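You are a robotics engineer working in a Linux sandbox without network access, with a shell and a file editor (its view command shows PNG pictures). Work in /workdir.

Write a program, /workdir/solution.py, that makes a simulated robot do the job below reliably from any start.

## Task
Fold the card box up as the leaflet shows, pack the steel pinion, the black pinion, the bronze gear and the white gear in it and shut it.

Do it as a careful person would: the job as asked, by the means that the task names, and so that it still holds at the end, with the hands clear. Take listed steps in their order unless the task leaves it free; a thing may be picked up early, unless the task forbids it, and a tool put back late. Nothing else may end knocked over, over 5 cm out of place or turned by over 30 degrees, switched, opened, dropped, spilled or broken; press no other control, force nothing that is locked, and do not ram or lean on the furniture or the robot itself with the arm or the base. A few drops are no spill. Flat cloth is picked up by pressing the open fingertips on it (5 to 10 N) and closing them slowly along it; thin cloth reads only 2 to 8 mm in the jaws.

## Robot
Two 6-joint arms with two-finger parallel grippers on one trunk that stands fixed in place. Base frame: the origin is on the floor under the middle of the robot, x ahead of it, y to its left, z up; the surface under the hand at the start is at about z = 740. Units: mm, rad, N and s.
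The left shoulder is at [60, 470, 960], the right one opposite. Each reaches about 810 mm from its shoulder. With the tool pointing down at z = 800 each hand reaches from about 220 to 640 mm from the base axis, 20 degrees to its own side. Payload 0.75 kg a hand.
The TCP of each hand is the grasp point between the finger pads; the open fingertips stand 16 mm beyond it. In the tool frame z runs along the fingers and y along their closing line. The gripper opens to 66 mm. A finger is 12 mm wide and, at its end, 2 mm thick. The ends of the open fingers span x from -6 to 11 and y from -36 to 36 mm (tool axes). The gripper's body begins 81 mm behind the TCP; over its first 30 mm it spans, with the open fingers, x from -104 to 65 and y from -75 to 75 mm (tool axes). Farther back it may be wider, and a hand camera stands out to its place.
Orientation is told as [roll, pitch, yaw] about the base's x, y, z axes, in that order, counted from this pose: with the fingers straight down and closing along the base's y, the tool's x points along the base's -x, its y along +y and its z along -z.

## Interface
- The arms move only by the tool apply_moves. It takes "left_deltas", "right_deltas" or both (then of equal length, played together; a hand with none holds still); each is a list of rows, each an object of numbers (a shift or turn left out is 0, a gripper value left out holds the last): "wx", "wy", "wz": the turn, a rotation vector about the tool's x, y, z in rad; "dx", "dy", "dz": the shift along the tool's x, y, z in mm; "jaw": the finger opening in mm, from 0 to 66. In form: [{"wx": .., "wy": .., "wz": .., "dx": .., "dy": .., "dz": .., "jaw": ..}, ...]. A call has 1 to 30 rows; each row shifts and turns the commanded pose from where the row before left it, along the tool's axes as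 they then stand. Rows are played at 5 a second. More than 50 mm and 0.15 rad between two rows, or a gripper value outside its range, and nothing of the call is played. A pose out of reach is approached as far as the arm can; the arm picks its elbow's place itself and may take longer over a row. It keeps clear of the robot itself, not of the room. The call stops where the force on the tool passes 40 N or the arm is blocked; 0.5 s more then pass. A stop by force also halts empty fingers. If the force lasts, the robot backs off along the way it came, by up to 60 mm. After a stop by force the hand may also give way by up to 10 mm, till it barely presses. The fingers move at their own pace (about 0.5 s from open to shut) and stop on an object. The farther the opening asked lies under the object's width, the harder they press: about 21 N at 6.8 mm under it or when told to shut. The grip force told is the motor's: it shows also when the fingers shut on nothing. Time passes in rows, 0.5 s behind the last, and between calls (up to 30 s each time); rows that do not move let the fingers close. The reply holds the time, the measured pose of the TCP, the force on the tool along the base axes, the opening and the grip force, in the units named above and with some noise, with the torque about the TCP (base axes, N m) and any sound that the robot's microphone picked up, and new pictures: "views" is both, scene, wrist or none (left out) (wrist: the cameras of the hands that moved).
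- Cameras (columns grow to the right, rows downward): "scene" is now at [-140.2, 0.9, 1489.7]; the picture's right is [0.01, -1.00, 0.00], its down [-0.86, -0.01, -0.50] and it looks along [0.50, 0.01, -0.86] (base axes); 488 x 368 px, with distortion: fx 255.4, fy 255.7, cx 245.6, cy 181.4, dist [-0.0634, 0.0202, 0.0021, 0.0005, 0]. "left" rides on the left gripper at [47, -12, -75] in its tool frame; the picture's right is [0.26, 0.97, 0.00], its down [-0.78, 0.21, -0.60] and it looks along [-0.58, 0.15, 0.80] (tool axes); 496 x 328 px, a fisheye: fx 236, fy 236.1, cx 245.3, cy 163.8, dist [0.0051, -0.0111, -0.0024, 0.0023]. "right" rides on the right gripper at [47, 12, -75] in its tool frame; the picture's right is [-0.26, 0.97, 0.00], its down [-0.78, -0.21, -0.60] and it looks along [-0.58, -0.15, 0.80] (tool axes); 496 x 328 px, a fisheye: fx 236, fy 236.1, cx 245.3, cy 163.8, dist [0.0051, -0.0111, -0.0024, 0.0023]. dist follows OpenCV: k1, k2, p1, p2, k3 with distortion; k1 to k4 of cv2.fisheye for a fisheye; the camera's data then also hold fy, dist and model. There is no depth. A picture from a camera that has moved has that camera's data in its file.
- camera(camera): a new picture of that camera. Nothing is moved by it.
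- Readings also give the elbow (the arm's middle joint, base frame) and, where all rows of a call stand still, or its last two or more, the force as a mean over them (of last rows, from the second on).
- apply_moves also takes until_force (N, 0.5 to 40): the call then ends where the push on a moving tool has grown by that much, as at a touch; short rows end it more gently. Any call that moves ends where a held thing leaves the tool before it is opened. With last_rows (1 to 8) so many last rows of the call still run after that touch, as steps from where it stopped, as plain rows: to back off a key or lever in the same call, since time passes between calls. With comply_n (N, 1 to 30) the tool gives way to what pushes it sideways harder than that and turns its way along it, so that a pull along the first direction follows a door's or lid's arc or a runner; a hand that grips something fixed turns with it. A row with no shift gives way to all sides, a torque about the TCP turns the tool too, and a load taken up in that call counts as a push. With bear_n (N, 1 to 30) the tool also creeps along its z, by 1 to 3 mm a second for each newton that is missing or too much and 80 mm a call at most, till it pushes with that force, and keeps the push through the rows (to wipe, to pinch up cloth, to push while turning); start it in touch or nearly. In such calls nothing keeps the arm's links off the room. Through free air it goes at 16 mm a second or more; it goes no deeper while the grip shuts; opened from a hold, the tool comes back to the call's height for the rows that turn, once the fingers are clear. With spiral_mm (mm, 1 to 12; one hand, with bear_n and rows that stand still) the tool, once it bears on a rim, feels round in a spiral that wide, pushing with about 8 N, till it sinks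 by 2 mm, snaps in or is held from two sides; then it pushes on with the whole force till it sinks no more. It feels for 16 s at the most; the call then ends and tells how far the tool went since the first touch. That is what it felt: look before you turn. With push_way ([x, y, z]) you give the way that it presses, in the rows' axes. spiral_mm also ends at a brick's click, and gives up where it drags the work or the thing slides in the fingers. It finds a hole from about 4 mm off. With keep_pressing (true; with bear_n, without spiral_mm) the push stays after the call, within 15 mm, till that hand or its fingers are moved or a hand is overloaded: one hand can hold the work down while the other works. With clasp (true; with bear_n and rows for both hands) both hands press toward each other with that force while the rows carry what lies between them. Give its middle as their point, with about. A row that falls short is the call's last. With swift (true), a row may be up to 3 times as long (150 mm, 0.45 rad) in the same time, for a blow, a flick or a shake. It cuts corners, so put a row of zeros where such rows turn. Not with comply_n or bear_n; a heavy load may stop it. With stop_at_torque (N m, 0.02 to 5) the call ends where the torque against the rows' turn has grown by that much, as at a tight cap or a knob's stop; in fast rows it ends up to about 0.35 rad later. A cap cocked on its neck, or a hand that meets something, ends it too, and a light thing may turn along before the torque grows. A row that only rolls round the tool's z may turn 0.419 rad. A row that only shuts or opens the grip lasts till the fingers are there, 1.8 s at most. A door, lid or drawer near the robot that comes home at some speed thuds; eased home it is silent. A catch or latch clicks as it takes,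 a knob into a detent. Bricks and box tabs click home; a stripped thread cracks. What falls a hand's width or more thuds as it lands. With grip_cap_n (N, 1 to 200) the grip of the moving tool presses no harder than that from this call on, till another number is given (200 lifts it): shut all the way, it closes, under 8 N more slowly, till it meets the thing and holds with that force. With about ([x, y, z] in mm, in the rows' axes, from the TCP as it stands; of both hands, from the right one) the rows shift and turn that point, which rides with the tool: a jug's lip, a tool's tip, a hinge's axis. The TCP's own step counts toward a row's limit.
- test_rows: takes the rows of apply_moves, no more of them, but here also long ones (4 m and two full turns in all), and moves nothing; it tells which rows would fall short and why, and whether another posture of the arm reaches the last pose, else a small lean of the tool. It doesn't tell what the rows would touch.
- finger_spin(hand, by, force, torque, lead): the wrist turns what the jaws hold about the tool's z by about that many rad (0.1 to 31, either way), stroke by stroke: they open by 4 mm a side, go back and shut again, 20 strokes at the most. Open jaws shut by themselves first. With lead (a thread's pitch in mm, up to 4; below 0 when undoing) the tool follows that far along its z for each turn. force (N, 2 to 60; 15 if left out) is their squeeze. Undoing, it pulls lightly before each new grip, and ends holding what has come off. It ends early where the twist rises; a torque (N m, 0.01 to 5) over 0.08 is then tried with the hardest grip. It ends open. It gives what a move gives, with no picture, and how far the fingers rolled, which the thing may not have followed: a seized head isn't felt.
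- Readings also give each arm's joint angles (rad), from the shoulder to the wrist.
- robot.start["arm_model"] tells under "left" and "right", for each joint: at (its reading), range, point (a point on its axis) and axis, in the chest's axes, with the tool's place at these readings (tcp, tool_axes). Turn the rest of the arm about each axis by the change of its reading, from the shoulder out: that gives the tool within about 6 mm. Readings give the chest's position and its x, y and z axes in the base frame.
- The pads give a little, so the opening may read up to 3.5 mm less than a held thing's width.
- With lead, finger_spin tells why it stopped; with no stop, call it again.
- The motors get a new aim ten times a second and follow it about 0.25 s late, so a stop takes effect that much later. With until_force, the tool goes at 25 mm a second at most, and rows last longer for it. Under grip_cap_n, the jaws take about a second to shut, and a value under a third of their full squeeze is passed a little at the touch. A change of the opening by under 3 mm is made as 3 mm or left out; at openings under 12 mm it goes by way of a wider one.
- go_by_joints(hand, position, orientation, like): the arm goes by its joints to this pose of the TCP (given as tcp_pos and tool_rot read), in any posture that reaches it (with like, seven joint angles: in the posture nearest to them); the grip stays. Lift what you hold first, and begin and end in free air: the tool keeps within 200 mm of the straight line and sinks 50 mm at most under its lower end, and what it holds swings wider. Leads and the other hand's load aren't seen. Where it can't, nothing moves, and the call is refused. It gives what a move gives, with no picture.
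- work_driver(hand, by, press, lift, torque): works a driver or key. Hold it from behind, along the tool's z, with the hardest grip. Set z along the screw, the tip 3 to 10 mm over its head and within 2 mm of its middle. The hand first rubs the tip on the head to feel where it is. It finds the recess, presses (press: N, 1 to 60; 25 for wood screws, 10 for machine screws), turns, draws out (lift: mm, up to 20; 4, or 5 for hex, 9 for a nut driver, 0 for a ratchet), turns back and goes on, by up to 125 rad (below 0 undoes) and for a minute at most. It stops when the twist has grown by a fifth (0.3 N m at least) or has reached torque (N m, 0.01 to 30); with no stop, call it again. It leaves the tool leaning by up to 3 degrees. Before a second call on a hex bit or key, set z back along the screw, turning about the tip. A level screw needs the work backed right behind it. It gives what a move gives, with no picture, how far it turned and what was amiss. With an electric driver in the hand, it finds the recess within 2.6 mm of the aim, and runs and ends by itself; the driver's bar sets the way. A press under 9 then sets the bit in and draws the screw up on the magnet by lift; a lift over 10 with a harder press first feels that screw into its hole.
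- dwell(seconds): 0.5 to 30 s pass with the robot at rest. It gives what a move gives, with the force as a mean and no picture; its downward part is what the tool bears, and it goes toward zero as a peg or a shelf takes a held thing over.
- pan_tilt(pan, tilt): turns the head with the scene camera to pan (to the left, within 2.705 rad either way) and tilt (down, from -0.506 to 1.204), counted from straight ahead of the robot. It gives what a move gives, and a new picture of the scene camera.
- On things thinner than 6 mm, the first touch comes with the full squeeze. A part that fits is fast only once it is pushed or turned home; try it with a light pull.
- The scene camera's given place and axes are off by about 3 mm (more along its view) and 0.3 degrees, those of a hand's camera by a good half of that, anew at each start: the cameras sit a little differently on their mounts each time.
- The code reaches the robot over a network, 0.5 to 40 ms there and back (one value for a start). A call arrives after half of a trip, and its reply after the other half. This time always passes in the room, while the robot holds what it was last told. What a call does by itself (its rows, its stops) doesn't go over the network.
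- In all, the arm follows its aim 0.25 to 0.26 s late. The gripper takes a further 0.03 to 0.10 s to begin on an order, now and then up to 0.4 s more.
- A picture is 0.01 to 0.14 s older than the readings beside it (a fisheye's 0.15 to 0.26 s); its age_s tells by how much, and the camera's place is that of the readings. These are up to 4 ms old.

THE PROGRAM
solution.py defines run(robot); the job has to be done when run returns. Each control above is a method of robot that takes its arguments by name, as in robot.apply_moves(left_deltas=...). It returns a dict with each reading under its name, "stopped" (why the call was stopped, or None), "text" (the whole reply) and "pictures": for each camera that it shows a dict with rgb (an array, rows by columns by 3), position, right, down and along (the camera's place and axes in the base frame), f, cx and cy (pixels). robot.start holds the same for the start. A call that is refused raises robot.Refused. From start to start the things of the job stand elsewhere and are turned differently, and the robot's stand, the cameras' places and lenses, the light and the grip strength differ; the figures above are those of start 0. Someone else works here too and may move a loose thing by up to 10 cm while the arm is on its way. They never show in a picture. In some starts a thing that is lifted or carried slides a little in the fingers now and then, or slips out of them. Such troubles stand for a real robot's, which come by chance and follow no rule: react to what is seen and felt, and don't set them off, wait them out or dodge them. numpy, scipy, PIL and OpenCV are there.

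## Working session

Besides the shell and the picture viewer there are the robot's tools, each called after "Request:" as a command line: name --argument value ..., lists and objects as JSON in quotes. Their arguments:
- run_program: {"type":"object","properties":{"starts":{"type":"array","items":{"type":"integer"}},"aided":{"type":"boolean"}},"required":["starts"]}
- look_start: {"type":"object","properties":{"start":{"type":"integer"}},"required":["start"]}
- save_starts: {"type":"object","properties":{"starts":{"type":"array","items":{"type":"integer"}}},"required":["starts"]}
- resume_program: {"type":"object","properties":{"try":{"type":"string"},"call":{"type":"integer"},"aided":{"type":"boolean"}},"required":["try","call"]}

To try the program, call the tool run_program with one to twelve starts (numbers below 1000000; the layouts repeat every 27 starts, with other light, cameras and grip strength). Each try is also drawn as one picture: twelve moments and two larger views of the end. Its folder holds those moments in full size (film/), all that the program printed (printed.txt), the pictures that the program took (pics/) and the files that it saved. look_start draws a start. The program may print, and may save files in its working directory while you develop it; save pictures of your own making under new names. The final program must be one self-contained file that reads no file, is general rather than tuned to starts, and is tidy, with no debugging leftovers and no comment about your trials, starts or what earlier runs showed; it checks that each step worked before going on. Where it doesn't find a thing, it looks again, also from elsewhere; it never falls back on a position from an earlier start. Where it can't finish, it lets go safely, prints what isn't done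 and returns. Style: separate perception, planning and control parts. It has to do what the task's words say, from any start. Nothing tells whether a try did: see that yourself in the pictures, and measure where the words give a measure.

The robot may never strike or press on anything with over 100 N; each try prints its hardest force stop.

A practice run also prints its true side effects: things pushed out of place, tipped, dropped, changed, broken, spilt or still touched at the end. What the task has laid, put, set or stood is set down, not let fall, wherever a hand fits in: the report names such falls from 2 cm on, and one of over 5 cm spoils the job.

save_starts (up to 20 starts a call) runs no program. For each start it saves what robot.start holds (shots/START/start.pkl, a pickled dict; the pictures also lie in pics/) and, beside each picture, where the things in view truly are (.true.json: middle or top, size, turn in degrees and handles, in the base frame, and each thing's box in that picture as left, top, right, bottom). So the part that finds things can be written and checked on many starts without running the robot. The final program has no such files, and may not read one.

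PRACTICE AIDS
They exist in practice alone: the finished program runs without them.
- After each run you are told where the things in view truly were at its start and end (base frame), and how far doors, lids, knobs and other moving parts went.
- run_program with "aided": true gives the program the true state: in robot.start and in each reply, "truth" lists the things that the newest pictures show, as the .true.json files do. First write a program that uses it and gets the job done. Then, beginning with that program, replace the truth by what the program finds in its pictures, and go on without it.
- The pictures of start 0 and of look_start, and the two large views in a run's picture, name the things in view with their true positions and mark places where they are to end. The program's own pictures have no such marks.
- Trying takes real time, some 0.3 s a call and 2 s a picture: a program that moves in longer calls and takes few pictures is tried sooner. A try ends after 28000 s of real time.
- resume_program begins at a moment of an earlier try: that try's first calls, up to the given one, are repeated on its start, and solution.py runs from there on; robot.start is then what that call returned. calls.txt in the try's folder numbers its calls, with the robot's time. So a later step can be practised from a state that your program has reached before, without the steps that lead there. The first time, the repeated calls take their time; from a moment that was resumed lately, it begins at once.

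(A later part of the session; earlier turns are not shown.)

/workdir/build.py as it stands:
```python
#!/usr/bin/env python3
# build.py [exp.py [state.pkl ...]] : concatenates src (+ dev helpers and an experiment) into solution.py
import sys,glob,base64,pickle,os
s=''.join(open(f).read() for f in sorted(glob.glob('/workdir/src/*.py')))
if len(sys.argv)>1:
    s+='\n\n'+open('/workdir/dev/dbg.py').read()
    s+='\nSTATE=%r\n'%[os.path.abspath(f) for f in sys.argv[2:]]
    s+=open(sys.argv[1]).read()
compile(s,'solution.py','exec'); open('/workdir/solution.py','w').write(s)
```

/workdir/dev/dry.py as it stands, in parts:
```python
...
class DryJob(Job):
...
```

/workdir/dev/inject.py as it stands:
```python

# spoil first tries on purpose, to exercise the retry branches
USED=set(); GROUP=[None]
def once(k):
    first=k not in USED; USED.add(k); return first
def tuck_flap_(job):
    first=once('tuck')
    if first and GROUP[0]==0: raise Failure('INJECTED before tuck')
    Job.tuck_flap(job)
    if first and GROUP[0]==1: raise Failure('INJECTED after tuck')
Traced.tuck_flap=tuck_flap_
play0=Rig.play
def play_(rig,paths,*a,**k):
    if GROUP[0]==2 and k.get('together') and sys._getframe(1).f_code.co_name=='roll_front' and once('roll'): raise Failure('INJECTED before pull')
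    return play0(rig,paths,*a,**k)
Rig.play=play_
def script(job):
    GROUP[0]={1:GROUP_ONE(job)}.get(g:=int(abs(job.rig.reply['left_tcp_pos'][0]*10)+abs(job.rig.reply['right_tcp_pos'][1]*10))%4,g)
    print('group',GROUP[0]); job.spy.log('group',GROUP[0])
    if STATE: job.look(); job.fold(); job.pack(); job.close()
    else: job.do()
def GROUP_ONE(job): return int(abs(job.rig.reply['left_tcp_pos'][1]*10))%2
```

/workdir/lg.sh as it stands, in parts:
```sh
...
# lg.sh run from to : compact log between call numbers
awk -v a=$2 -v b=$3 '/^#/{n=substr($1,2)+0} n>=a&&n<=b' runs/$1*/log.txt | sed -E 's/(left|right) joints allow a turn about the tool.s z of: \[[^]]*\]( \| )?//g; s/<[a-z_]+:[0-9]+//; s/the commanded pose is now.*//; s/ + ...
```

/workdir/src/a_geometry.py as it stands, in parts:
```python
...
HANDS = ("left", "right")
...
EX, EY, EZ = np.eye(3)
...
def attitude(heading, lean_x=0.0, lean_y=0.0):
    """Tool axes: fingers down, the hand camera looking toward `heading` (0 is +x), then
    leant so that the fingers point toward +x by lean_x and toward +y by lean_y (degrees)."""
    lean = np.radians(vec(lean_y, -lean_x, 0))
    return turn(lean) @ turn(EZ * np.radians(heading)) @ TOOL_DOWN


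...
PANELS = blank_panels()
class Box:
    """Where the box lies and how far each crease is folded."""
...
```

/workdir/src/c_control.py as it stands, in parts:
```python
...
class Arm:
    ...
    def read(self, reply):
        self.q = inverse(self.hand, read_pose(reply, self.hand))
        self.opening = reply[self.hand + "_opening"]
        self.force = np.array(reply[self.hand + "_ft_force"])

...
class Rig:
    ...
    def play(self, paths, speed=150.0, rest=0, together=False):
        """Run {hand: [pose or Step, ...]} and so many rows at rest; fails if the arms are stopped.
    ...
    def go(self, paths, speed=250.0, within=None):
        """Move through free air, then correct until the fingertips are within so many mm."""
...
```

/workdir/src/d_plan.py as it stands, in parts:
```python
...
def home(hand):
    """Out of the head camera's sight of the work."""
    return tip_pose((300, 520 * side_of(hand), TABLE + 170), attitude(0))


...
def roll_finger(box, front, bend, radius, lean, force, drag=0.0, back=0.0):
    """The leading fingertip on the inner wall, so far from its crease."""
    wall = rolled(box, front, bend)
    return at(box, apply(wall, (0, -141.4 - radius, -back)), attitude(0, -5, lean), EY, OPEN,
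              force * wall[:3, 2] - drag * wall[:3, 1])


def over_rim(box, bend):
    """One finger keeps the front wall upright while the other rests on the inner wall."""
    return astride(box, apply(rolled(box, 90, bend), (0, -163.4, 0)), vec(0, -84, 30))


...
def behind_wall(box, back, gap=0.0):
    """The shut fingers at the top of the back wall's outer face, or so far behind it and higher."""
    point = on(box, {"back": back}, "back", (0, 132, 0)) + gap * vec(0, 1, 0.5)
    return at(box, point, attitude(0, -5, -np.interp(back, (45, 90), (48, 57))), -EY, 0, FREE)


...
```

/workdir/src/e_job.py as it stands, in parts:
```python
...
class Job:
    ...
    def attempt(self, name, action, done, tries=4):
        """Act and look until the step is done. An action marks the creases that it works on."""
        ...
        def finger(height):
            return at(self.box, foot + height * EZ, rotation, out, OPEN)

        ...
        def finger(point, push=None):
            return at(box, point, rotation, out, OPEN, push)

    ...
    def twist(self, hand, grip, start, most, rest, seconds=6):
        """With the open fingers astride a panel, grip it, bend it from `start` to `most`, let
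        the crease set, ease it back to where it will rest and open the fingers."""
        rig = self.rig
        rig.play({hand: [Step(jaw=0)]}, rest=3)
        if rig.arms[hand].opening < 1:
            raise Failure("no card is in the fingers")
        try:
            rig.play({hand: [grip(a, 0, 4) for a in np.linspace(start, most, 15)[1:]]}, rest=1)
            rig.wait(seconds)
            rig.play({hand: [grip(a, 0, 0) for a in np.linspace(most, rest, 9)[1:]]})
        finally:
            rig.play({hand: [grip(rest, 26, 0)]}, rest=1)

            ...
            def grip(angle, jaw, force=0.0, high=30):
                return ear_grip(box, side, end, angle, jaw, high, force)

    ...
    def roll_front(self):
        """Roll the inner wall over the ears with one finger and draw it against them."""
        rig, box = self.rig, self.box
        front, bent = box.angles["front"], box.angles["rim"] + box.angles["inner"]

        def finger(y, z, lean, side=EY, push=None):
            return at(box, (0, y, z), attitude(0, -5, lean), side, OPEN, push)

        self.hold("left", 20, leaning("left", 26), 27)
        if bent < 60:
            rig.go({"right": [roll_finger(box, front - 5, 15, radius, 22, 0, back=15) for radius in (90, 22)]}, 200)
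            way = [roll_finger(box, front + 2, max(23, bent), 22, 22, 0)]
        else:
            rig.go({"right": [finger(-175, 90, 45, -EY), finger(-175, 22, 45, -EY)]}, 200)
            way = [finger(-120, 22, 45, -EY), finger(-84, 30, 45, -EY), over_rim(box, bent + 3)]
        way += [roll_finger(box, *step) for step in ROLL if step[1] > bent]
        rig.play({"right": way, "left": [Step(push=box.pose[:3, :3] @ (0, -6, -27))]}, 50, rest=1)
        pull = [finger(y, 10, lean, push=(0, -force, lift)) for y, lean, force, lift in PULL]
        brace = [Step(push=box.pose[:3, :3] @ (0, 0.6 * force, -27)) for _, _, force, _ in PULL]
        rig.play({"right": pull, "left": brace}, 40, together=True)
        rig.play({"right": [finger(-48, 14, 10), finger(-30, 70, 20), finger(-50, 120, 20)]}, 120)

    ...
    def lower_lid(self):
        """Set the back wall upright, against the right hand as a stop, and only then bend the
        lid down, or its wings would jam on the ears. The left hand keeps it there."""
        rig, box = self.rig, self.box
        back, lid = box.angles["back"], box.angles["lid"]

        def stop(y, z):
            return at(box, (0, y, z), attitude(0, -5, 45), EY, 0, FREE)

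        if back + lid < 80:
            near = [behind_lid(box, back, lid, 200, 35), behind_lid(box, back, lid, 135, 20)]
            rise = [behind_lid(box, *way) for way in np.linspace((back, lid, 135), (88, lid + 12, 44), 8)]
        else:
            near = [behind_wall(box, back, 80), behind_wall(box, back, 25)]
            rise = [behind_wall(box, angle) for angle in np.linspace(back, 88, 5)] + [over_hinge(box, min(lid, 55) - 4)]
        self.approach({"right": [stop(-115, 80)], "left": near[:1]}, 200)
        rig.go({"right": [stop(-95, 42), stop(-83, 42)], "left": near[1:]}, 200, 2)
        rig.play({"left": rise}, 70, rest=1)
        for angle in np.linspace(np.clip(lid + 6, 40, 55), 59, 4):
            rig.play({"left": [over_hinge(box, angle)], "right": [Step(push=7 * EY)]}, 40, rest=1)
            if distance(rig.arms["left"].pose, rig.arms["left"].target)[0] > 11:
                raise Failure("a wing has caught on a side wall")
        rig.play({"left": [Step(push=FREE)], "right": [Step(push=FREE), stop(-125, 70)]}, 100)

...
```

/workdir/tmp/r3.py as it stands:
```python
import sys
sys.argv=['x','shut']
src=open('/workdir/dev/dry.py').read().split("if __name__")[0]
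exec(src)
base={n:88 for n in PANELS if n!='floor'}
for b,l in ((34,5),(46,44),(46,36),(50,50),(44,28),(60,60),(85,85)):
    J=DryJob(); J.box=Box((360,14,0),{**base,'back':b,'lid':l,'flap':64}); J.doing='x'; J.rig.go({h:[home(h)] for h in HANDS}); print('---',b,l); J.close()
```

```bash
cd /workdir && for s in 345 339; do echo "### $s"; awk '/INJECTED before tuck/{f=1} f{print}' runs/069_start$s/log.txt | sed -E 's/<[a-z_]+:[0-9]+//; s/(st|bl|br|wh)\([^)]*\) ?//g; s/Fr=.*Bk=/Bk=/' | grep -E "LOOK|lower_lid:164[79]|!!" | cut -c1-160 | head -9; done; for s in 337 338 336; do echo "### $s"; awk '/INJECTED (before|after) tuck/{f=1} f{print}' runs/069_start$s/log.txt | sed -E 's/<[a-z_]+:[0-9]+//; s/(st|bl|br|wh)\([^)]*\) ?//g; s/Fr=.*Bk=/Bk=/' | grep -E "LOOK|lower_lid:164[79]|!!" | cut -c1-160 | sed -n 2,4p; done;  for s in 335 343 336 342 344 345 337 338; do awk '/shutting the lid/{f=1} f' runs/069_start$s/log.txt | grep -E "^#[0-9]+ (lower_lid:1652|tuck_flap:166[0-3])" | head -5 | sed -E 's/^#[0-9]+ [a-z_]+:16([0-9]+)<[a-z_]+:[0-9]+ .*j[0-9]+/\1/; s/(st|bl|br|wh|box)\([^)]*\) ?//g; s/[fn][BW]=[0-9]+ ?//g' | tr '\n' '|'; echo; done; grep -B3 -A1 "blocked" runs/069_start345/log.txt | head -5 | cut -c1-150
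```

```text
### 345
!!  INJECTED before tuck
   LOOK (368,13,0.1) err(-0.2,-0.0,-0.3) Bk=45 Lid=31 Fl=50[-12] fS=91 fW=92 fB=91[+4?] fF=83[-6?] nS=90 nW=88 nB=88 nF=85[-5?] 
#559 lower_lid:1647  L(1,67,82) e(6,-3,17) F(-15,17,27) j54 box(373,14,0,0) Bk=91 Lid=42 Fl=62 fB=103 nB=103 
#560 lower_lid:1649  L(1,66,82) e(6,-3,17) F(-7,18,9) j56 R(-2,-84,41) e(2,-1,-1) F(-2,-14,-2) j0 fB=108 nB=108 
!!  a wing has caught on a side wall
   LOOK (368,22,-1.2) err(0.1,-0.1,-0.6) Bk=47 Lid=30 Fl=65[+3] fS=91 fW=89 fB=91[+4?] fF=83[-6?] nS=90 nW=88 nB=88 nF=84[-6?] 
#574 lower_lid:1647  L(10,69,79) e(11,1,14) F(-6,14,19) j54 Bk=90 Lid=35 fB=91 nB=91 
#575 lower_lid:1649  L(9,67,80) e(10,0,15) F(-2,16,5) j57 R(0,-84,44) e(1,1,2) F(0,-10,-2) j0 fB=97 nB=97 
!!  a wing has caught on a side wall
### 339
!!  INJECTED before tuck
   LOOK (361,18,1.5) err(-0.2,0.0,-0.4) Bk=47 Lid=31 Fl=62 fS=91 fW=90 fB=91[+4?] fF=82[-7?] nS=91 nW=89 nB=87 nF=83[-7?] 
#566 lower_lid:1647  L(1,63,83) e(5,-5,19) F(-13,14,25) j54 box(363,19,2,0) Bk=91 Lid=69 fB=98 nB=98 
#567 lower_lid:1649  L(2,61,83) e(6,-6,17) F(-6,15,9) j56 R(-2,-85,43) e(2,-1,1) F(1,-9,-1) j0 fB=106 nB=106 
!!  a wing has caught on a side wall
   LOOK (360,25,1.3) err(-0.8,-0.6,-0.6) Bk=49 Lid=37 Fl=65 fS=91 fW=88 fB=91[+4?] fF=83[-7?] nS=92 nW=88 nB=87 nF=82[-7?] 
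#581 lower_lid:1647  L(-3,70,63) e(1,-1,-4) F(-5,13,5) j58 box(362,25,1,0) Bk=90 Lid=42 fB=90 nB=90 
#582 lower_lid:1649  L(-3,67,59) e(1,1,-6) F(0,12,-9) j56 R(-2,-85,41) e(-1,-1,-1) F(-1,-13,-1) j0 Lid=50 
#583 lower_lid:1649  L(-3,65,57) e(0,1,-6) F(-1,11,-9) j56 R(-3,-85,42) e(-1,0,-0) F(0,-11,-2) j0 box(361,27,1,0) Lid=55 
### 337
   LOOK (356,16,1.0) err(0.3,-1.0,-0.4) Bk=46 Lid=27 Fl=61 fS=92 fW=94[+5] fB=88 fF=82[-7?] nS=87 nW=88 nB=87 nF=85[-4?] 
#561 lower_lid:1647  L(-2,71,67) e(-2,2,1) F(-7,6,7) j55 Bk=86 Lid=41 fB=89 nB=89 
#562 lower_lid:1649  L(-3,66,68) e(-2,1,2) F(-2,8,-6) j55 R(0,-84,41) e(1,2,-1) F(1,-6,-4) j0 Bk=90 Lid=38 
### 338
   LOOK (364,15,-0.9) err(-1.2,-0.4,0.6) Bk=47 Lid=31 Fl=86[+24] fS=91 fW=92 fB=90[+3?] fF=83[-7?] nS=90 nW=88 nB=87 nF=87 
#590 lower_lid:1647  L(1,69,62) e(4,0,-2) F(-8,8,5) j56 Bk=90 Lid=41 fB=90 nB=90 
#591 lower_lid:1649  L(1,68,62) e(4,1,-3) F(-1,10,-8) j57 R(-2,-83,42) e(-1,0,0) F(1,-8,-1) j0  
### 336
   LOOK (359,12,-0.4) err(0.8,0.9,-0.4) Bk=87 Lid=85 Fl=87[-5] fS=91 fW=88 fB=90 fF=84[-5?] nS=90 nW=88 nB=87 nF=84[-6?] 
   LOOK (360,11,-0.5) err(0.9,0.4,-0.5) Bk=87 Lid=93 Fl=87 fS=92 fW=88 fB=90 fF=84[-6?] nS=90 nW=88 nB=87 nF=83[-6?] 
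52 |60 Lid=67 |61 Bk=87 Lid=71 Fl=117 |62 Lid=82 Fl=114 |63 Lid=85 Fl=92 |
52  |60 Lid=65 |61 Bk=87 Fl=121 |62 Bk=89 Lid=79 Fl=119 |63 Bk=87 Lid=86 Fl=92 |
52 |60 Lid=64 |61 Bk=87 Lid=67 Fl=120 |62 Lid=80 Fl=116 |63 Lid=84 Fl=93 |
52 |60 Lid=65 |61 Bk=87 Lid=68 Fl=118 |62 Lid=80 Fl=115 |63 Lid=84 Fl=92 |
52 |60 Lid=65 |61 Bk=88 Fl=112 |62 Lid=80 Fl=109 |63 Lid=85 Fl=92 |
52 |
52  |52  |60 Lid=66 |61 Bk=85 Lid=71 Fl=113 |62 Bk=87 Lid=82 Fl=107 |
52 |52  |60 Lid=66 Fl=71 |61 Bk=86 Lid=70 Fl=118 |62 Lid=81 Fl=117 |
#442 twist:1470<fold_wing:1610  L(45,182,136) e(-4,-1,-0) F(7,-5,-2) j2 Lid=4 Fl=-35 fW=152 
#443 twist:1471<fold_wing:1610  L(44,183,136) e(-3,-1,-0) F(-5,2,2) j2 R(-2,8,5) e(0,-1,-1) F(2,3,28) j0 Lid=2 
#444 twist:1471<fold_wing:1610 dwell L(45,182,136) e(-3,-1,-0) F(-3,1,0) j2 R(-2,8,5) e(1,-1,-1) F(2,4,27) j0 Lid=0 
#445 twist:1472<fold_wing:1610  L(47,183,137) e(-29,2,-6) F(9,-1,4) j3 box(368,12,-1,0) Lid=4 Fl=-4 fW=144 stopped in row 7 (left hand): the arm was b
#446 twist:1474<fold_wing:1610  L(72,177,143) e(-4,-3,0) F(-9,4,0) j26 Bk=38 fW=91 
```

```bash
cd /workdir && python - <<'E'
def sub(f,a,b):
    s=open(f).read(); assert s.count(a)==1,(f,a,s.count(a)); open(f,'w').write(s.replace(a,b))
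j='src/e_job.py'; p='src/d_plan.py'
sub(j,"""            rig.play({hand: [grip(a, 0, 0) for a in np.linspace(most, rest, 9)[1:]]})
""","""            for angle in np.linspace(most, rest, 5)[1:]:
                rig.play({hand: [grip(angle, 0, 0)]}, 200)
""")
sub(j,"        if back + lid < 80:\n","        if lid < 18:\n")
sub(p,"attitude(0, -5, -np.interp(back, (45, 90), (48, 57)))","attitude(0, -5, -np.interp(back, (30, 42), (48, 57)))")
sub(j,"""            way = [roll_finger(box, front + 2, max(23, bent), 22, 22, 0)]
""","""            way = [roll_finger(box, front + 2, max(23, bent), 22, 22, 0)]
""")
sub(j,"""            way = [finger(-120, 22, 45, -EY), finger(-84, 30, 45, -EY), over_rim(box, bent + 3)]
        way +=""","""            way = [finger(-120, 22, 45, -EY), finger(-84, 30, 45, -EY)]
            way += [over_rim(box, bend) for bend in np.linspace(min(bent, 120), 130, 5)]
            bent = 130
        way +=""")
E
sed -i 's/if first and GROUP\[0\]==0:/if first and GROUP[0] in (0,2):/; s/^    GROUP\[0\]={1.*/    GROUP[0]=2/' dev/inject.py
cat > tmp/r4.py <<'E'
import sys
sys.argv=['x','lock']
src=open('/workdir/dev/dry.py').read().split("if __name__")[0]
exec(src)
base={n:87 for n in PANELS if 'side' in n or 'ear' in n}
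for f,r,i in ((50,53,22),(27,53,38),(55,50,60)):
    J=DryJob(); J.box=Box((380,38,0),{**base,'front':f,'rim':r,'inner':i}); J.doing='x'; J.rig.go({h:[home(h)] for h in HANDS}); print('---',f,r,i); J.attempt('lock',J.lock_front,None)
E
python tmp/r4.py | grep -E "^---|FAIL|hands|q4|roll |table|reach|plate|BAD" | cut -c1-130; python tmp/r3.py | grep -E "FAIL|hands|q4|roll |table|reach|plate|BAD" | cut -c1-130; ./build.py dev/inject.py; tail -8 dev/inject.py
```

```text
--- 50 53 22
   roll_front:1537<lock_front:1546 hands 22 | rB:Fr=5 rB:Rim=4 rB:In=2 lt:floor=2 lB:fB=0 lB:nB=0
   roll_front:1538<lock_front:1546 hands 24 | rB:In=2 rB:Fr=5 rB:Rim=5 rt:Fr=0 rt:Rim=0 rt:In=0
--- 27 53 38
   roll_front:1537<lock_front:1546 hands 22 | rt:Fr=0 rt:Rim=0 rB:Rim=5 rt:In=0 rB:In=0 lt:floor=2 lB:fB=0 lB:nB=0
   roll_front:1538<lock_front:1546 hands 24 | rt:Fr=0 rt:Rim=0 rt:In=0 rB:In=0 rB:Rim=5
--- 55 50 60
   roll_front:1537<lock_front:1546 hands 22 | rB:Fr=8 rB:Rim=8 rB:In=0 lt:floor=2 lB:fB=0 lB:nB=0
   roll_front:1538<lock_front:1546 hands 24 | rB:In=0 rB:Fr=9 rB:Rim=5 rt:Fr=0 rt:Rim=0 rt:In=0
    return play0(rig,paths,*a,**k)
Rig.play=play_
def script(job):
    GROUP[0]=2
    print('group',GROUP[0]); job.spy.log('group',GROUP[0])
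    if STATE: job.look(); job.fold(); job.pack(); job.close()
    else: job.do()
def GROUP_ONE(job): return int(abs(job.rig.reply['left_tcp_pos'][1]*10))%2
```

Request:
run_program --starts '[340,341,345,346,347,348]' --aided true

```text
start 340: the program ran to its end; ended at 1237 s after 640 calls; force stops 0; side effects: none; picture: runs/070_start340/film.png
truly, at the start (base frame, mm): card box middle [328.0, 12.0, 741.0], turned 15.0 degrees; steel pinion middle [513.0, 221.0, 749.0], turned -106.0 degrees; card box inside top [328.0, 14.0, 743.0], turned 15.0 degrees; black pinion middle [554.0, 144.0, 749.0], turned -82.0 degrees; bronze gear middle [547.0, 25.0, 749.0], turned 134.0 degrees; white gear middle [550.0, -78.0, 749.0], turned -26.0 degrees; card box right lid wing middle [366.0, 245.0, 741.0], turned to 0.0 degrees (shut 90.0, open 0.0); card box right back ear middle [404.0, 144.0, 741.0], turned to 0.0 degrees (shut 90.0, open 0.0); card box lid middle [272.0, 216.0, 741.0], turned to 0.0 degrees (shut 90.0, open 0.0); card box back wall middle [300.0, 116.0, 741.0], turned to -0.0 degrees (shut 90.0, open 0.0); card box lid flap middle [246.0, 311.0, 741.0], turned to 0.0 degrees (shut 90.0, open 0.0); card box front wall middle [357.0, -93.0, 741.0], turned to -0.0 degrees (shut 90.0, open 0.0); card box wall top middle [365.0, -121.0, 741.0], turned to -0.0 degrees (shut 90.0, open 0.0); card box right side middle [432.0, 40.0, 741.0], turned to -0.0 degrees (shut 90.0, open 0.0); card box inner wall middle [372.0, -150.0, 741.0], turned to -0.0 degrees (shut 90.0, open 0.0); card box left front ear middle [252.0, -120.0, 741.0], turned to -0.0 degrees (shut 90.0, open 0.0)
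truly, at the end (base frame, mm): steel pinion middle [330.0, -32.0, 752.0], turned -105.0 degrees
truly, parts that move: card box right lid wing turns from 90 (shut) to 0 (open) degrees: 0 at the start, 0 to 152.2 on the way, 89.6 at the end; card box right back ear turns from 90 (shut) to 0 (open) degrees: 0 at the start, -55.3 to 146.6 on the way, 89.5 at the end; card box lid turns from 90 (shut) to 0 (open) degrees: 0 at the start, -3 to 91.1 on the way, 91.1 at the end; card box back wall turns from 90 (shut) to 0 (open) degrees: -0 at the start, -0.1 to 90.6 on the way, 87.5 at the end; card box lid flap turns from 90 (shut) to 0 (open) degrees: 0 at the start, -38.1 to 114 on the way, 88.4 at the end; card box front wall turns from 90 (shut) to 0 (open) degrees: -0 at the start, -0.1 to 90.5 on the way, 89.5 at the end; card box wall top turns from 90 (shut) to 0 (open) degrees: -0 at the start, -0.4 to 97.7 on the way, 89.6 at the end; card box right side turns from 90 (shut) to 0 (open) degrees: -0 at the start, -0 to 153.1 on the way, 89.7 at the end
group 2
locking the front wall: INJECTED before pull
shutting the lid: INJECTED before tuck
DONE
calls 640 pics 85 t 1238 real 1023 {'the gears aside': 4, 'the front wall': 2, 'the gears': 4, 'the lid': 2}

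start 341: the program ran to its end; ended at 1220 s after 619 calls; force stops 0; side effects: none; picture: runs/070_start341/film.png
truly, at the start (base frame, mm): card box middle [316.0, 78.0, 741.0], turned 33.0 degrees; steel pinion middle [522.0, 225.0, 749.0], turned -134.0 degrees; card box inside top [315.0, 79.0, 743.0], turned 33.0 degrees; black pinion middle [506.0, 82.0, 749.0], turned 122.0 degrees; bronze gear middle [513.0, -49.0, 749.0], turned -73.0 degrees; white gear middle [538.0, -154.0, 749.0], turned -90.0 degrees; card box left front ear middle [285.0, -71.0, 741.0], turned to -0.0 degrees (shut 90.0, open 0.0); card box inner wall middle [409.0, -62.0, 741.0], turned to -0.0 degrees (shut 90.0, open 0.0); card box wall top middle [392.0, -37.0, 741.0], turned to -0.0 degrees (shut 90.0, open 0.0); card box back wall middle [257.0, 168.0, 741.0], turned to -0.0 degrees (shut 90.0, open 0.0); card box front wall middle [376.0, -12.0, 741.0], turned to -0.0 degrees (shut 90.0, open 0.0); card box right back ear middle [347.0, 227.0, 741.0], turned to 0.0 degrees (shut 90.0, open 0.0); card box right side middle [407.0, 138.0, 741.0], turned to -0.0 degrees (shut 90.0, open 0.0); card box lid middle [200.0, 254.0, 741.0], turned to -0.0 degrees (shut 90.0, open 0.0); card box left back ear middle [167.0, 108.0, 741.0], turned to 0.0 degrees (shut 90.0, open 0.0); card box right lid wing middle [279.0, 311.0, 741.0], turned to 0.0 degrees (shut 90.0, open 0.0)
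truly, at the end (base frame, mm): black pinion middle [323.0, 46.0, 752.0], turned 123.0 degrees
truly, parts that move: card box left front ear turns from 90 (shut) to 0 (open) degrees: -0 at the start, -65.6 to 147.2 on the way, 89.6 at the end; card box inner wall turns from 90 (shut) to 0 (open) degrees: -0 at the start, -0 to 98.2 on the way, 88.5 at the end; card box wall top turns from 90 (shut) to 0 (open) degrees: -0 at the start, -0.2 to 97.9 on the way, 90.7 at the end; card box back wall turns from 90 (shut) to 0 (open) degrees: -0 at the start, -1.4 to 90.6 on the way, 87.6 at the end; card box front wall turns from 90 (shut) to 0 (open) degrees: -0 at the start, -0.1 to 90.6 on the way, 89.5 at the end; card box right back ear turns from 90 (shut) to 0 (open) degrees: 0 at the start, -46.6 to 145.4 on the way, 89.5 at the end; card box right side turns from 90 (shut) to 0 (open) degrees: -0 at the start, -0 to 151.4 on the way, 89.8 at the end; card box lid turns from 90 (shut) to 0 (open) degrees: -0 at the start, -7.3 to 92.3 on the way, 92.3 at the end
group 2
locking the front wall: INJECTED before pull
shutting the lid: INJECTED before tuck
DONE
calls 619 pics 83 t 1220 real 1013 {'the gears aside': 4, 'the front wall': 2, 'the gears': 4, 'the lid': 2}

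start 345: the program ran to its end; ended at 1221 s after 634 calls; force stops 0; side effects: none; picture: runs/070_start345/film.png
truly, at the start (base frame, mm): card box middle [327.0, -9.0, 741.0], turned -27.0 degrees; steel pinion middle [569.0, 97.0, 749.0], turned 27.0 degrees; card box inside top [328.0, -8.0, 743.0], turned -27.0 degrees; black pinion middle [557.0, 198.0, 749.0], turned -14.0 degrees; bronze gear middle [545.0, -72.0, 749.0], turned 109.0 degrees; white gear middle [556.0, -229.0, 749.0], turned 121.0 degrees; card box lid middle [422.0, 179.0, 741.0], turned to -0.0 degrees (shut 90.0, open 0.0); card box back wall middle [376.0, 87.0, 741.0], turned to -0.0 degrees (shut 90.0, open 0.0); card box left lid wing middle [337.0, 226.0, 741.0], turned to 0.0 degrees (shut 90.0, open 0.0); card box right lid wing middle [511.0, 138.0, 741.0], turned to 0.0 degrees (shut 90.0, open 0.0); card box left back ear middle [279.0, 135.0, 741.0], turned to 0.0 degrees (shut 90.0, open 0.0); card box right back ear middle [472.0, 38.0, 741.0], turned to 0.0 degrees (shut 90.0, open 0.0); card box lid flap middle [466.0, 267.0, 741.0], turned to 0.0 degrees (shut 90.0, open 0.0); card box left side middle [230.0, 39.0, 741.0], turned to -0.0 degrees (shut 90.0, open 0.0); card box right side middle [423.0, -58.0, 741.0], turned to -0.0 degrees (shut 90.0, open 0.0); card box right front ear middle [375.0, -154.0, 741.0], turned to -0.0 degrees (shut 90.0, open 0.0)
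truly, at the end (base frame, mm): black pinion middle [336.0, 54.0, 752.0], turned -14.0 degrees
truly, parts that move: card box lid turns from 90 (shut) to 0 (open) degrees: -0 at the start, -2.2 to 92.3 on the way, 92.3 at the end; card box back wall turns from 90 (shut) to 0 (open) degrees: -0 at the start, -1 to 90.8 on the way, 87.6 at the end; card box left lid wing turns from 90 (shut) to 0 (open) degrees: 0 at the start, 0 to 151.3 on the way, 90.3 at the end; card box right lid wing turns from 90 (shut) to 0 (open) degrees: 0 at the start, 0 to 151.7 on the way, 89.3 at the end; card box left back ear turns from 90 (shut) to 0 (open) degrees: 0 at the start, -66.3 to 148.4 on the way, 89.5 at the end; card box right back ear turns from 90 (shut) to 0 (open) degrees: 0 at the start, -69.3 to 148.6 on the way, 89.5 at the end; card box lid flap turns from 90 (shut) to 0 (open) degrees: 0 at the start, -37.7 to 120.2 on the way, 87.4 at the end; card box left side turns from 90 (shut) to 0 (open) degrees: -0 at the start, -0 to 157.1 on the way, 90 at the end
group 2
locking the front wall: INJECTED before pull
packing the gears: no gear is in the fingers
shutting the lid: INJECTED before tuck
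DONE
calls 634 pics 85 t 1221 real 1016 {'the gears aside': 4, 'the front wall': 2, 'the gears': 5, 'the lid': 2}

start 346: the program ran to its end; ended at 1199 s after 623 calls; force stops 0; side effects: none; picture: runs/070_start346/film.png
truly, at the start (base frame, mm): card box middle [321.0, -93.0, 741.0], turned -1.0 degrees; steel pinion middle [515.0, 148.0, 749.0], turned -117.0 degrees; card box inside top [321.0, -91.0, 743.0], turned -1.0 degrees; black pinion middle [507.0, 51.0, 749.0], turned 58.0 degrees; bronze gear middle [513.0, -46.0, 749.0], turned -88.0 degrees; white gear middle [531.0, -189.0, 749.0], turned 155.0 degrees; card box right front ear middle [428.0, -201.0, 741.0], turned to -0.0 degrees (shut 90.0, open 0.0); card box front wall middle [320.0, -201.0, 741.0], turned to -0.0 degrees (shut 90.0, open 0.0); card box right side middle [429.0, -94.0, 741.0], turned to -0.0 degrees (shut 90.0, open 0.0); card box wall top middle [320.0, -231.0, 741.0], turned to -0.0 degrees (shut 90.0, open 0.0); card box inner wall middle [320.0, -260.0, 741.0], turned to -0.0 degrees (shut 90.0, open 0.0); card box left front ear middle [212.0, -199.0, 741.0], turned to -0.0 degrees (shut 90.0, open 0.0); card box right back ear middle [430.0, 14.0, 741.0], turned to 0.0 degrees (shut 90.0, open 0.0); card box left side middle [213.0, -92.0, 741.0], turned to -0.0 degrees (shut 90.0, open 0.0); card box back wall middle [322.0, 16.0, 741.0], turned to -0.0 degrees (shut 90.0, open 0.0); card box lid middle [323.0, 119.0, 741.0], turned to 0.0 degrees (shut 90.0, open 0.0)
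truly, at the end (base frame, mm): black pinion middle [328.0, 31.0, 752.0], turned 61.0 degrees
truly, parts that move: card box right front ear turns from 90 (shut) to 0 (open) degrees: -0 at the start, -68.4 to 145.6 on the way, 89.6 at the end; card box front wall turns from 90 (shut) to 0 (open) degrees: -0 at the start, -0.1 to 90.5 on the way, 89.5 at the end; card box right side turns from 90 (shut) to 0 (open) degrees: -0 at the start, -0 to 158 on the way, 89.8 at the end; card box wall top turns from 90 (shut) to 0 (open) degrees: -0 at the start, -0.4 to 97.8 on the way, 90.9 at the end; card box inner wall turns from 90 (shut) to 0 (open) degrees: -0 at the start, -0 to 99.1 on the way, 88.3 at the end; card box left front ear turns from 90 (shut) to 0 (open) degrees: -0 at the start, -66.8 to 147.1 on the way, 89.6 at the end; card box right back ear turns from 90 (shut) to 0 (open) degrees: 0 at the start, -68.4 to 147.1 on the way, 89.5 at the end; card box left side turns from 90 (shut) to 0 (open) degrees: -0 at the start, -0 to 157.2 on the way, 90 at the end
group 2
locking the front wall: INJECTED before pull
shutting the lid: INJECTED before tuck
DONE
calls 623 pics 81 t 1199 real 984 {'the gears aside': 4, 'the front wall': 2, 'the gears': 4, 'the lid': 2}

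start 347: the program ran to its end; ended at 1229 s after 623 calls; force stops 0; side effects: none; picture: runs/070_start347/film.png
truly, at the start (base frame, mm): card box middle [347.0, 82.0, 741.0], turned -25.0 degrees; steel pinion middle [577.0, 219.0, 749.0], turned -61.0 degrees; card box inside top [348.0, 83.0, 743.0], turned -25.0 degrees; black pinion middle [565.0, 126.0, 749.0], turned 65.0 degrees; bronze gear middle [545.0, 36.0, 749.0], turned 146.0 degrees; white gear middle [567.0, -104.0, 749.0], turned -95.0 degrees; card box left lid wing middle [348.0, 318.0, 741.0], turned to 0.0 degrees (shut 90.0, open 0.0); card box lid middle [435.0, 274.0, 741.0], turned to 0.0 degrees (shut 90.0, open 0.0); card box left back ear middle [294.0, 225.0, 741.0], turned to 0.0 degrees (shut 90.0, open 0.0); card box back wall middle [392.0, 180.0, 741.0], turned to -0.0 degrees (shut 90.0, open 0.0); card box inner wall middle [278.0, -71.0, 741.0], turned to -0.0 degrees (shut 90.0, open 0.0); card box wall top middle [290.0, -44.0, 741.0], turned to -0.0 degrees (shut 90.0, open 0.0); card box front wall middle [302.0, -17.0, 741.0], turned to -0.0 degrees (shut 90.0, open 0.0); card box lid flap middle [476.0, 363.0, 741.0], turned to 0.0 degrees (shut 90.0, open 0.0); card box right lid wing middle [525.0, 237.0, 741.0], turned to 0.0 degrees (shut 90.0, open 0.0); card box right front ear middle [401.0, -61.0, 741.0], turned to -0.0 degrees (shut 90.0, open 0.0)
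truly, at the end (base frame, mm): black pinion middle [332.0, -22.0, 752.0], turned 66.0 degrees
truly, parts that move: card box left lid wing turns from 90 (shut) to 0 (open) degrees: 0 at the start, 0 to 150.9 on the way, 89.6 at the end; card box lid turns from 90 (shut) to 0 (open) degrees: 0 at the start, -8 to 91.2 on the way, 91.2 at the end; card box left back ear turns from 90 (shut) to 0 (open) degrees: 0 at the start, -61.7 to 147.6 on the way, 89.5 at the end; card box back wall turns from 90 (shut) to 0 (open) degrees: -0 at the start, -0.2 to 90.5 on the way, 87.5 at the end; card box inner wall turns from 90 (shut) to 0 (open) degrees: -0 at the start, -0 to 98.8 on the way, 88.1 at the end; card box wall top turns from 90 (shut) to 0 (open) degrees: -0 at the start, -0.2 to 97.8 on the way, 91.1 at the end; card box front wall turns from 90 (shut) to 0 (open) degrees: -0 at the start, -0.2 to 90.6 on the way, 89.5 at the end; card box lid flap turns from 90 (shut) to 0 (open) degrees: 0 at the start, -37.8 to 117.1 on the way, 88.3 at the end
group 2
locking the front wall: INJECTED before pull
shutting the lid: INJECTED before tuck
DONE
calls 623 pics 83 t 1229 real 1011 {'the gears aside': 4, 'the front wall': 2, 'the gears': 4, 'the lid': 2}

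start 348: the program ran to its end; ended at 1228 s after 630 calls; force stops 0; side effects: none; picture: runs/070_start348/film.png
truly, at the start (base frame, mm): card box middle [358.0, -7.0, 741.0], turned 32.0 degrees; steel pinion middle [533.0, 53.0, 749.0], turned -85.0 degrees; card box inside top [357.0, -6.0, 743.0], turned 32.0 degrees; black pinion middle [582.0, -14.0, 749.0], turned -164.0 degrees; bronze gear middle [559.0, -129.0, 749.0], turned 18.0 degrees; white gear middle [465.0, -240.0, 749.0], turned -149.0 degrees; card box back wall middle [301.0, 85.0, 741.0], turned to -0.0 degrees (shut 90.0, open 0.0); card box right back ear middle [393.0, 141.0, 741.0], turned to 0.0 degrees (shut 90.0, open 0.0); card box right side middle [450.0, 49.0, 741.0], turned to -0.0 degrees (shut 90.0, open 0.0); card box lid middle [247.0, 172.0, 741.0], turned to -0.0 degrees (shut 90.0, open 0.0); card box right lid wing middle [328.0, 226.0, 741.0], turned to 0.0 degrees (shut 90.0, open 0.0); card box left back ear middle [210.0, 27.0, 741.0], turned to 0.0 degrees (shut 90.0, open 0.0); card box left front ear middle [322.0, -156.0, 741.0], turned to -0.0 degrees (shut 90.0, open 0.0); card box left side middle [266.0, -64.0, 741.0], turned to -0.0 degrees (shut 90.0, open 0.0); card box left lid wing middle [162.0, 124.0, 741.0], turned to 0.0 degrees (shut 90.0, open 0.0); card box inner wall middle [446.0, -150.0, 741.0], turned to -0.0 degrees (shut 90.0, open 0.0)
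truly, at the end (base frame, mm): steel pinion middle [392.0, 41.0, 752.0], turned -85.0 degrees
truly, parts that move: card box back wall turns from 90 (shut) to 0 (open) degrees: -0 at the start, -2 to 90.5 on the way, 87.6 at the end; card box right back ear turns from 90 (shut) to 0 (open) degrees: 0 at the start, -69.4 to 147.4 on the way, 89.5 at the end; card box right side turns from 90 (shut) to 0 (open) degrees: -0 at the start, -0 to 157.7 on the way, 89.9 at the end; card box lid turns from 90 (shut) to 0 (open) degrees: -0 at the start, -1.6 to 92.7 on the way, 92.7 at the end; card box right lid wing turns from 90 (shut) to 0 (open) degrees: 0 at the start, 0 to 150.6 on the way, 88.9 at the end; card box left back ear turns from 90 (shut) to 0 (open) degrees: 0 at the start, -63.3 to 146.5 on the way, 89.5 at the end; card box left front ear turns from 90 (shut) to 0 (open) degrees: -0 at the start, -63.4 to 148.1 on the way, 89.6 at the end; card box left side turns from 90 (shut) to 0 (open) degrees: -0 at the start, -0 to 156.3 on the way, 90.2 at the end
group 2
locking the front wall: INJECTED before pull
shutting the lid: INJECTED before tuck
DONE
calls 630 pics 83 t 1228 real 1006 {'the gears aside': 4, 'the front wall': 2, 'the gears': 4, 'the lid': 2}
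```

```bash
cd /workdir && cp -r src bak/src_070 && wc -l src/*.py && cat build.py && cat src/a_geometry.py
```

```text
  224 src/a_geometry.py
  316 src/b_perception.py
  233 src/c_control.py
  282 src/d_plan.py
  636 src/e_job.py
 1691 total
#!/usr/bin/env python3
# build.py [exp.py [state.pkl ...]] : concatenates src (+ dev helpers and an experiment) into solution.py
import sys,glob,base64,pickle,os
s=''.join(open(f).read() for f in sorted(glob.glob('/workdir/src/*.py')))
if len(sys.argv)>1:
    s+='\n\n'+open('/workdir/dev/dbg.py').read()
    s+='\nSTATE=%r\n'%[os.path.abspath(f) for f in sys.argv[2:]]
    s+=open(sys.argv[1]).read()
compile(s,'solution.py','exec'); open('/workdir/solution.py','w').write(s)
"""Fold a die-cut mailer box, pack four gears in it and shut it.

Parts: geometry (arm, camera and box models), perception, control, plan.
Units are mm and rad; crease angles and tool leans are given in degrees.
"""
from itertools import product

import cv2
import numpy as np
from scipy.ndimage import map_coordinates
from scipy.spatial import cKDTree
from scipy.spatial.transform import Rotation

# ----------------------------------------------------------------------------
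# Geometry
# ----------------------------------------------------------------------------
HANDS = ("left", "right")
CAMERAS = ("scene", *HANDS)
TABLE = 740.0
CARD = 2.9
TIP, TIP_X = 16.0, 4.5
EX, EY, EZ = np.eye(3)
TOOL_DOWN = np.diag([-1.0, 1.0, -1.0])
FLANGE = np.array([[0.0, 0, 1], [0, 1, 0], [-1, 0, 0]])


def vec(*values):
    return np.array(values, float)


def unit(v):
    v = np.asarray(v, float)
    return v / np.linalg.norm(v, axis=-1, keepdims=True)


def turn(rotvec):
    return cv2.Rodrigues(np.asarray(rotvec, float))[0]


def rotvec_of(matrix):
    return Rotation.from_matrix(matrix).as_rotvec()


def frame(rotation=np.eye(3), position=(0, 0, 0)):
    pose = np.eye(4)
    pose[:3, :3], pose[:3, 3] = rotation, position
    return pose


def apply(pose, points):
    return np.asarray(points, float) @ pose[:3, :3].T + pose[:3, 3]


def table_frame(x, y, yaw):
    return frame(turn(EZ * yaw), (x, y, TABLE))


def blend(a, b, share):
    swing = rotvec_of(a[:3, :3].T @ b[:3, :3])
    return frame(a[:3, :3] @ turn(swing * share), a[:3, 3] + share * (b[:3, 3] - a[:3, 3]))


def distance(a, b):
    """Shift and turn between two poses."""
    return (np.linalg.norm(a[:3, 3] - b[:3, 3]),
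            np.linalg.norm(rotvec_of(a[:3, :3].T @ b[:3, :3])))


def side_of(hand):
    return 1.0 if hand == "left" else -1.0


def shoulder(hand):
    return vec(60, 470 * side_of(hand), 960)


def forward(hand, q, flaws=np.zeros(15)):
    """Tool pose for the six joint angles. An arm's flaws are the errors of its joint zeros (6),
    its shoulder's place (3) and tilt (2) and its links' lengths and sideways set (4)."""
    sign = -side_of(hand)
    q = q + flaws[:6]
    upper, fore, wrist, aside = flaws[11:]
    r = turn((*flaws[9:11], 0)) @ turn(EZ * sign * q[0]) @ turn(EY * q[1])
    p = shoulder(hand) + flaws[6:9] + r @ vec(59.5, aside, 300 + upper)
    r = r @ turn(EY * (q[2] - np.pi / 2))
    p = p + (300 + fore) * r[:, 0]
    r = r @ turn(EX * sign * q[3]) @ turn(EY * q[4]) @ turn(EX * sign * q[5])
    return frame(r @ FLANGE, p + (200 + wrist) * r[:, 0])


def jacobian(hand, q, points):
    """How points of the tool (tool axes) move with each joint, in mm per rad."""
    here = apply(forward(hand, q), points)
    return np.array([apply(forward(hand, q + 1e-4 * e), points) - here for e in np.eye(6)]) / 1e-4


def inverse(hand, pose):
    """Joint angles (elbow up) for a tool pose; the arm is stretched if it is too far."""
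    sign = -side_of(hand)
    wrist = pose[:3, 3] - 200 * pose[:3, 2] - shoulder(hand)
    azimuth, out = np.arctan2(wrist[1], wrist[0]), np.hypot(wrist[0], wrist[1])
    upper, span = np.hypot(59.5, 300), np.linalg.norm(wrist)
    bend = np.arccos(min(1.0, (upper ** 2 + span ** 2 - 300 ** 2) / (2 * upper * span)))
    rise = np.arctan2(wrist[2], out) + bend
    fore = np.arctan2(wrist[2] - upper * np.sin(rise), out - upper * np.cos(rise))
    q1 = np.arctan2(300, 59.5) - rise
    m = (turn(EZ * azimuth) @ turn(-EY * fore)).T @ pose[:3, :3] @ FLANGE.T
    return vec(sign * azimuth, q1, np.pi / 2 - fore - q1, sign * np.arctan2(m[1, 0], -m[2, 0]),
               np.arccos(np.clip(m[0, 0], -1, 1)), sign * np.arctan2(m[0, 1], m[0, 2]))


def read_pose(reply, hand):
    rotation = Rotation.from_euler("xyz", reply[hand + "_tool_rot"]).as_matrix()
    return frame(rotation @ TOOL_DOWN, reply[hand + "_tcp_pos"])


def attitude(heading, lean_x=0.0, lean_y=0.0):
    """Tool axes: fingers down, the hand camera looking toward `heading` (0 is +x), then
    leant so that the fingers point toward +x by lean_x and toward +y by lean_y (degrees)."""
    lean = np.radians(vec(lean_y, -lean_x, 0))
    return turn(lean) @ turn(EZ * np.radians(heading)) @ TOOL_DOWN


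def tip_pose(point, rotation, across=0.0):
    """Tool pose that puts the middle between the fingertips, or a place `across` it along
    the closing line, at a point."""
    return frame(rotation, np.asarray(point, float) - rotation @ vec(TIP_X, across, TIP))


class Camera:
    """A picture with its lens model and its pose in the base frame."""

    def __init__(self, data):
        u, _, vt = np.linalg.svd(np.array([data["right"], data["down"], data["along"]], float).T)
        self.pose = frame(u @ vt, data["position"])
        self.focal = vec(data["f"], data.get("fy", data["f"]))
        self.centre = vec(data["cx"], data["cy"])
        self.dist = np.asarray(data.get("dist", np.zeros(5)), float)
        self.fisheye = data.get("model") == "fisheye"
        self.rgb = data["rgb"]

    def _distort(self, ab):
        k, r2 = self.dist, (ab ** 2).sum(-1, keepdims=True)
        a, b = ab[..., :1], ab[..., 1:]
        skew = np.concatenate([2 * k[2] * a * b + k[3] * (r2 + 2 * a * a),
                               k[2] * (r2 + 2 * b * b) + 2 * k[3] * a * b], -1)
        return ab * (1 + r2 * (k[0] + r2 * (k[1] + r2 * k[4]))) + skew

    def _stretch(self, angle):
        k, a2 = self.dist, angle ** 2
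        return 1 + a2 * (k[0] + a2 * (k[1] + a2 * (k[2] + a2 * k[3])))

    def project(self, points, pose=None):
        pose = self.pose if pose is None else pose
        local = (np.asarray(points, float) - pose[:3, 3]) @ pose[:3, :3]
        if self.fisheye:
            out = np.maximum(np.linalg.norm(local[..., :2], axis=-1, keepdims=True), 1e-9)
            angle = np.arctan2(out, local[..., 2:])
            flat = local[..., :2] / out * angle * self._stretch(np.minimum(angle, 1.5))
        else:
            flat = self._distort(np.clip(local[..., :2] / np.maximum(local[..., 2:], 1), -2, 2))
        return flat * self.focal + self.centre


def mirrored(half):
    return half + [(-x, y) for x, y in reversed(half)]


def blank_panels():
    """name: (parent, point on the crease, crease axis, outline) in the flat blank.

    The box frame lies on the table under the middle of the floor panel, with y toward the lid.
    """
    panels = {
        "floor": (None, None, None, mirrored([(81.5, 81.5), (81.5, -81.5)])),
        "front": ("floor", (0, -81.5), -EX, mirrored([(82.5, -81.5), (82.5, -134.7)])),
        "rim": ("front", (0, -134.7), -EX, mirrored([(78.7, -134.7), (78.7, -141.4)])),
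        "inner": ("rim", (0, -141.4), -EX, mirrored(
            [(78.5, -141.4), (76.3, -193), (61, -193), (60, -196), (29, -196), (28, -193)])),
        "back": ("floor", (0, 81.5), EX, mirrored([(81.5, 134.6), (81.5, 81.5)])),
        "lid": ("back", (0, 134.6), EX, mirrored([(78, 287.4), (78, 134.6)])),
        "flap": ("lid", (0, 287.4), EX, mirrored([(60.6, 331.5), (72.6, 287.4)])),
    }
    wing = [(77, 279.4), (122, 263.6), (122, 190), (117, 179), (111.7, 169), (105.5, 159.3),
            (99.5, 152), (92.6, 146), (85.7, 141.7), (77, 139.5)]
    ear = [(84.5, 78.2), (84.5, 138.2), (122.2, 138.2), (132.7, 119), (132.7, 78.2)]
    for name, s in (("far", 1), ("near", -1)):
        side = [(81.5 * s, 78.2), (134.7 * s, 78.2), (134.7 * s, -78.2), (81.5 * s, -78.2)]
        panels[name + " side"] = ("floor", (81.5 * s, 0), -s * EY, side)
        panels[name + " wing"] = ("lid", (77 * s, 0), -s * EY, [(s * x, y) for x, y in wing])
        for end, e in (("back", 1), ("front", -1)):
            panels[f"{name} {end} ear"] = (name + " side", (0, 78.2 * e), e * EX,
                                           [(s * x, e * y) for x, y in ear])
    return panels


PANELS = blank_panels()


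class Box:
    """Where the box lies and how far each crease is folded."""

    def __init__(self, place, angles=None):
        self.place = np.array(place, float)
        self.angles = {name: 0.0 for name in PANELS if name != "floor"}
        self.angles.update(angles or {})

    @property
    def pose(self):
        return table_frame(*self.place)

    def folded(self, angles):
        return Box(self.place, {**self.angles, **angles})

    def panel_frames(self):
        """For each panel, the map from the flat blank to the box frame."""
        frames = {"floor": np.eye(4)}
        for name, (parent, point, axis, _) in PANELS.items():
            if parent:
                pivot, r = vec(*point, CARD / 2), turn(axis * np.radians(self.angles[name]))
                frames[name] = frames[parent] @ frame(r, pivot - r @ pivot)
        return frames
```

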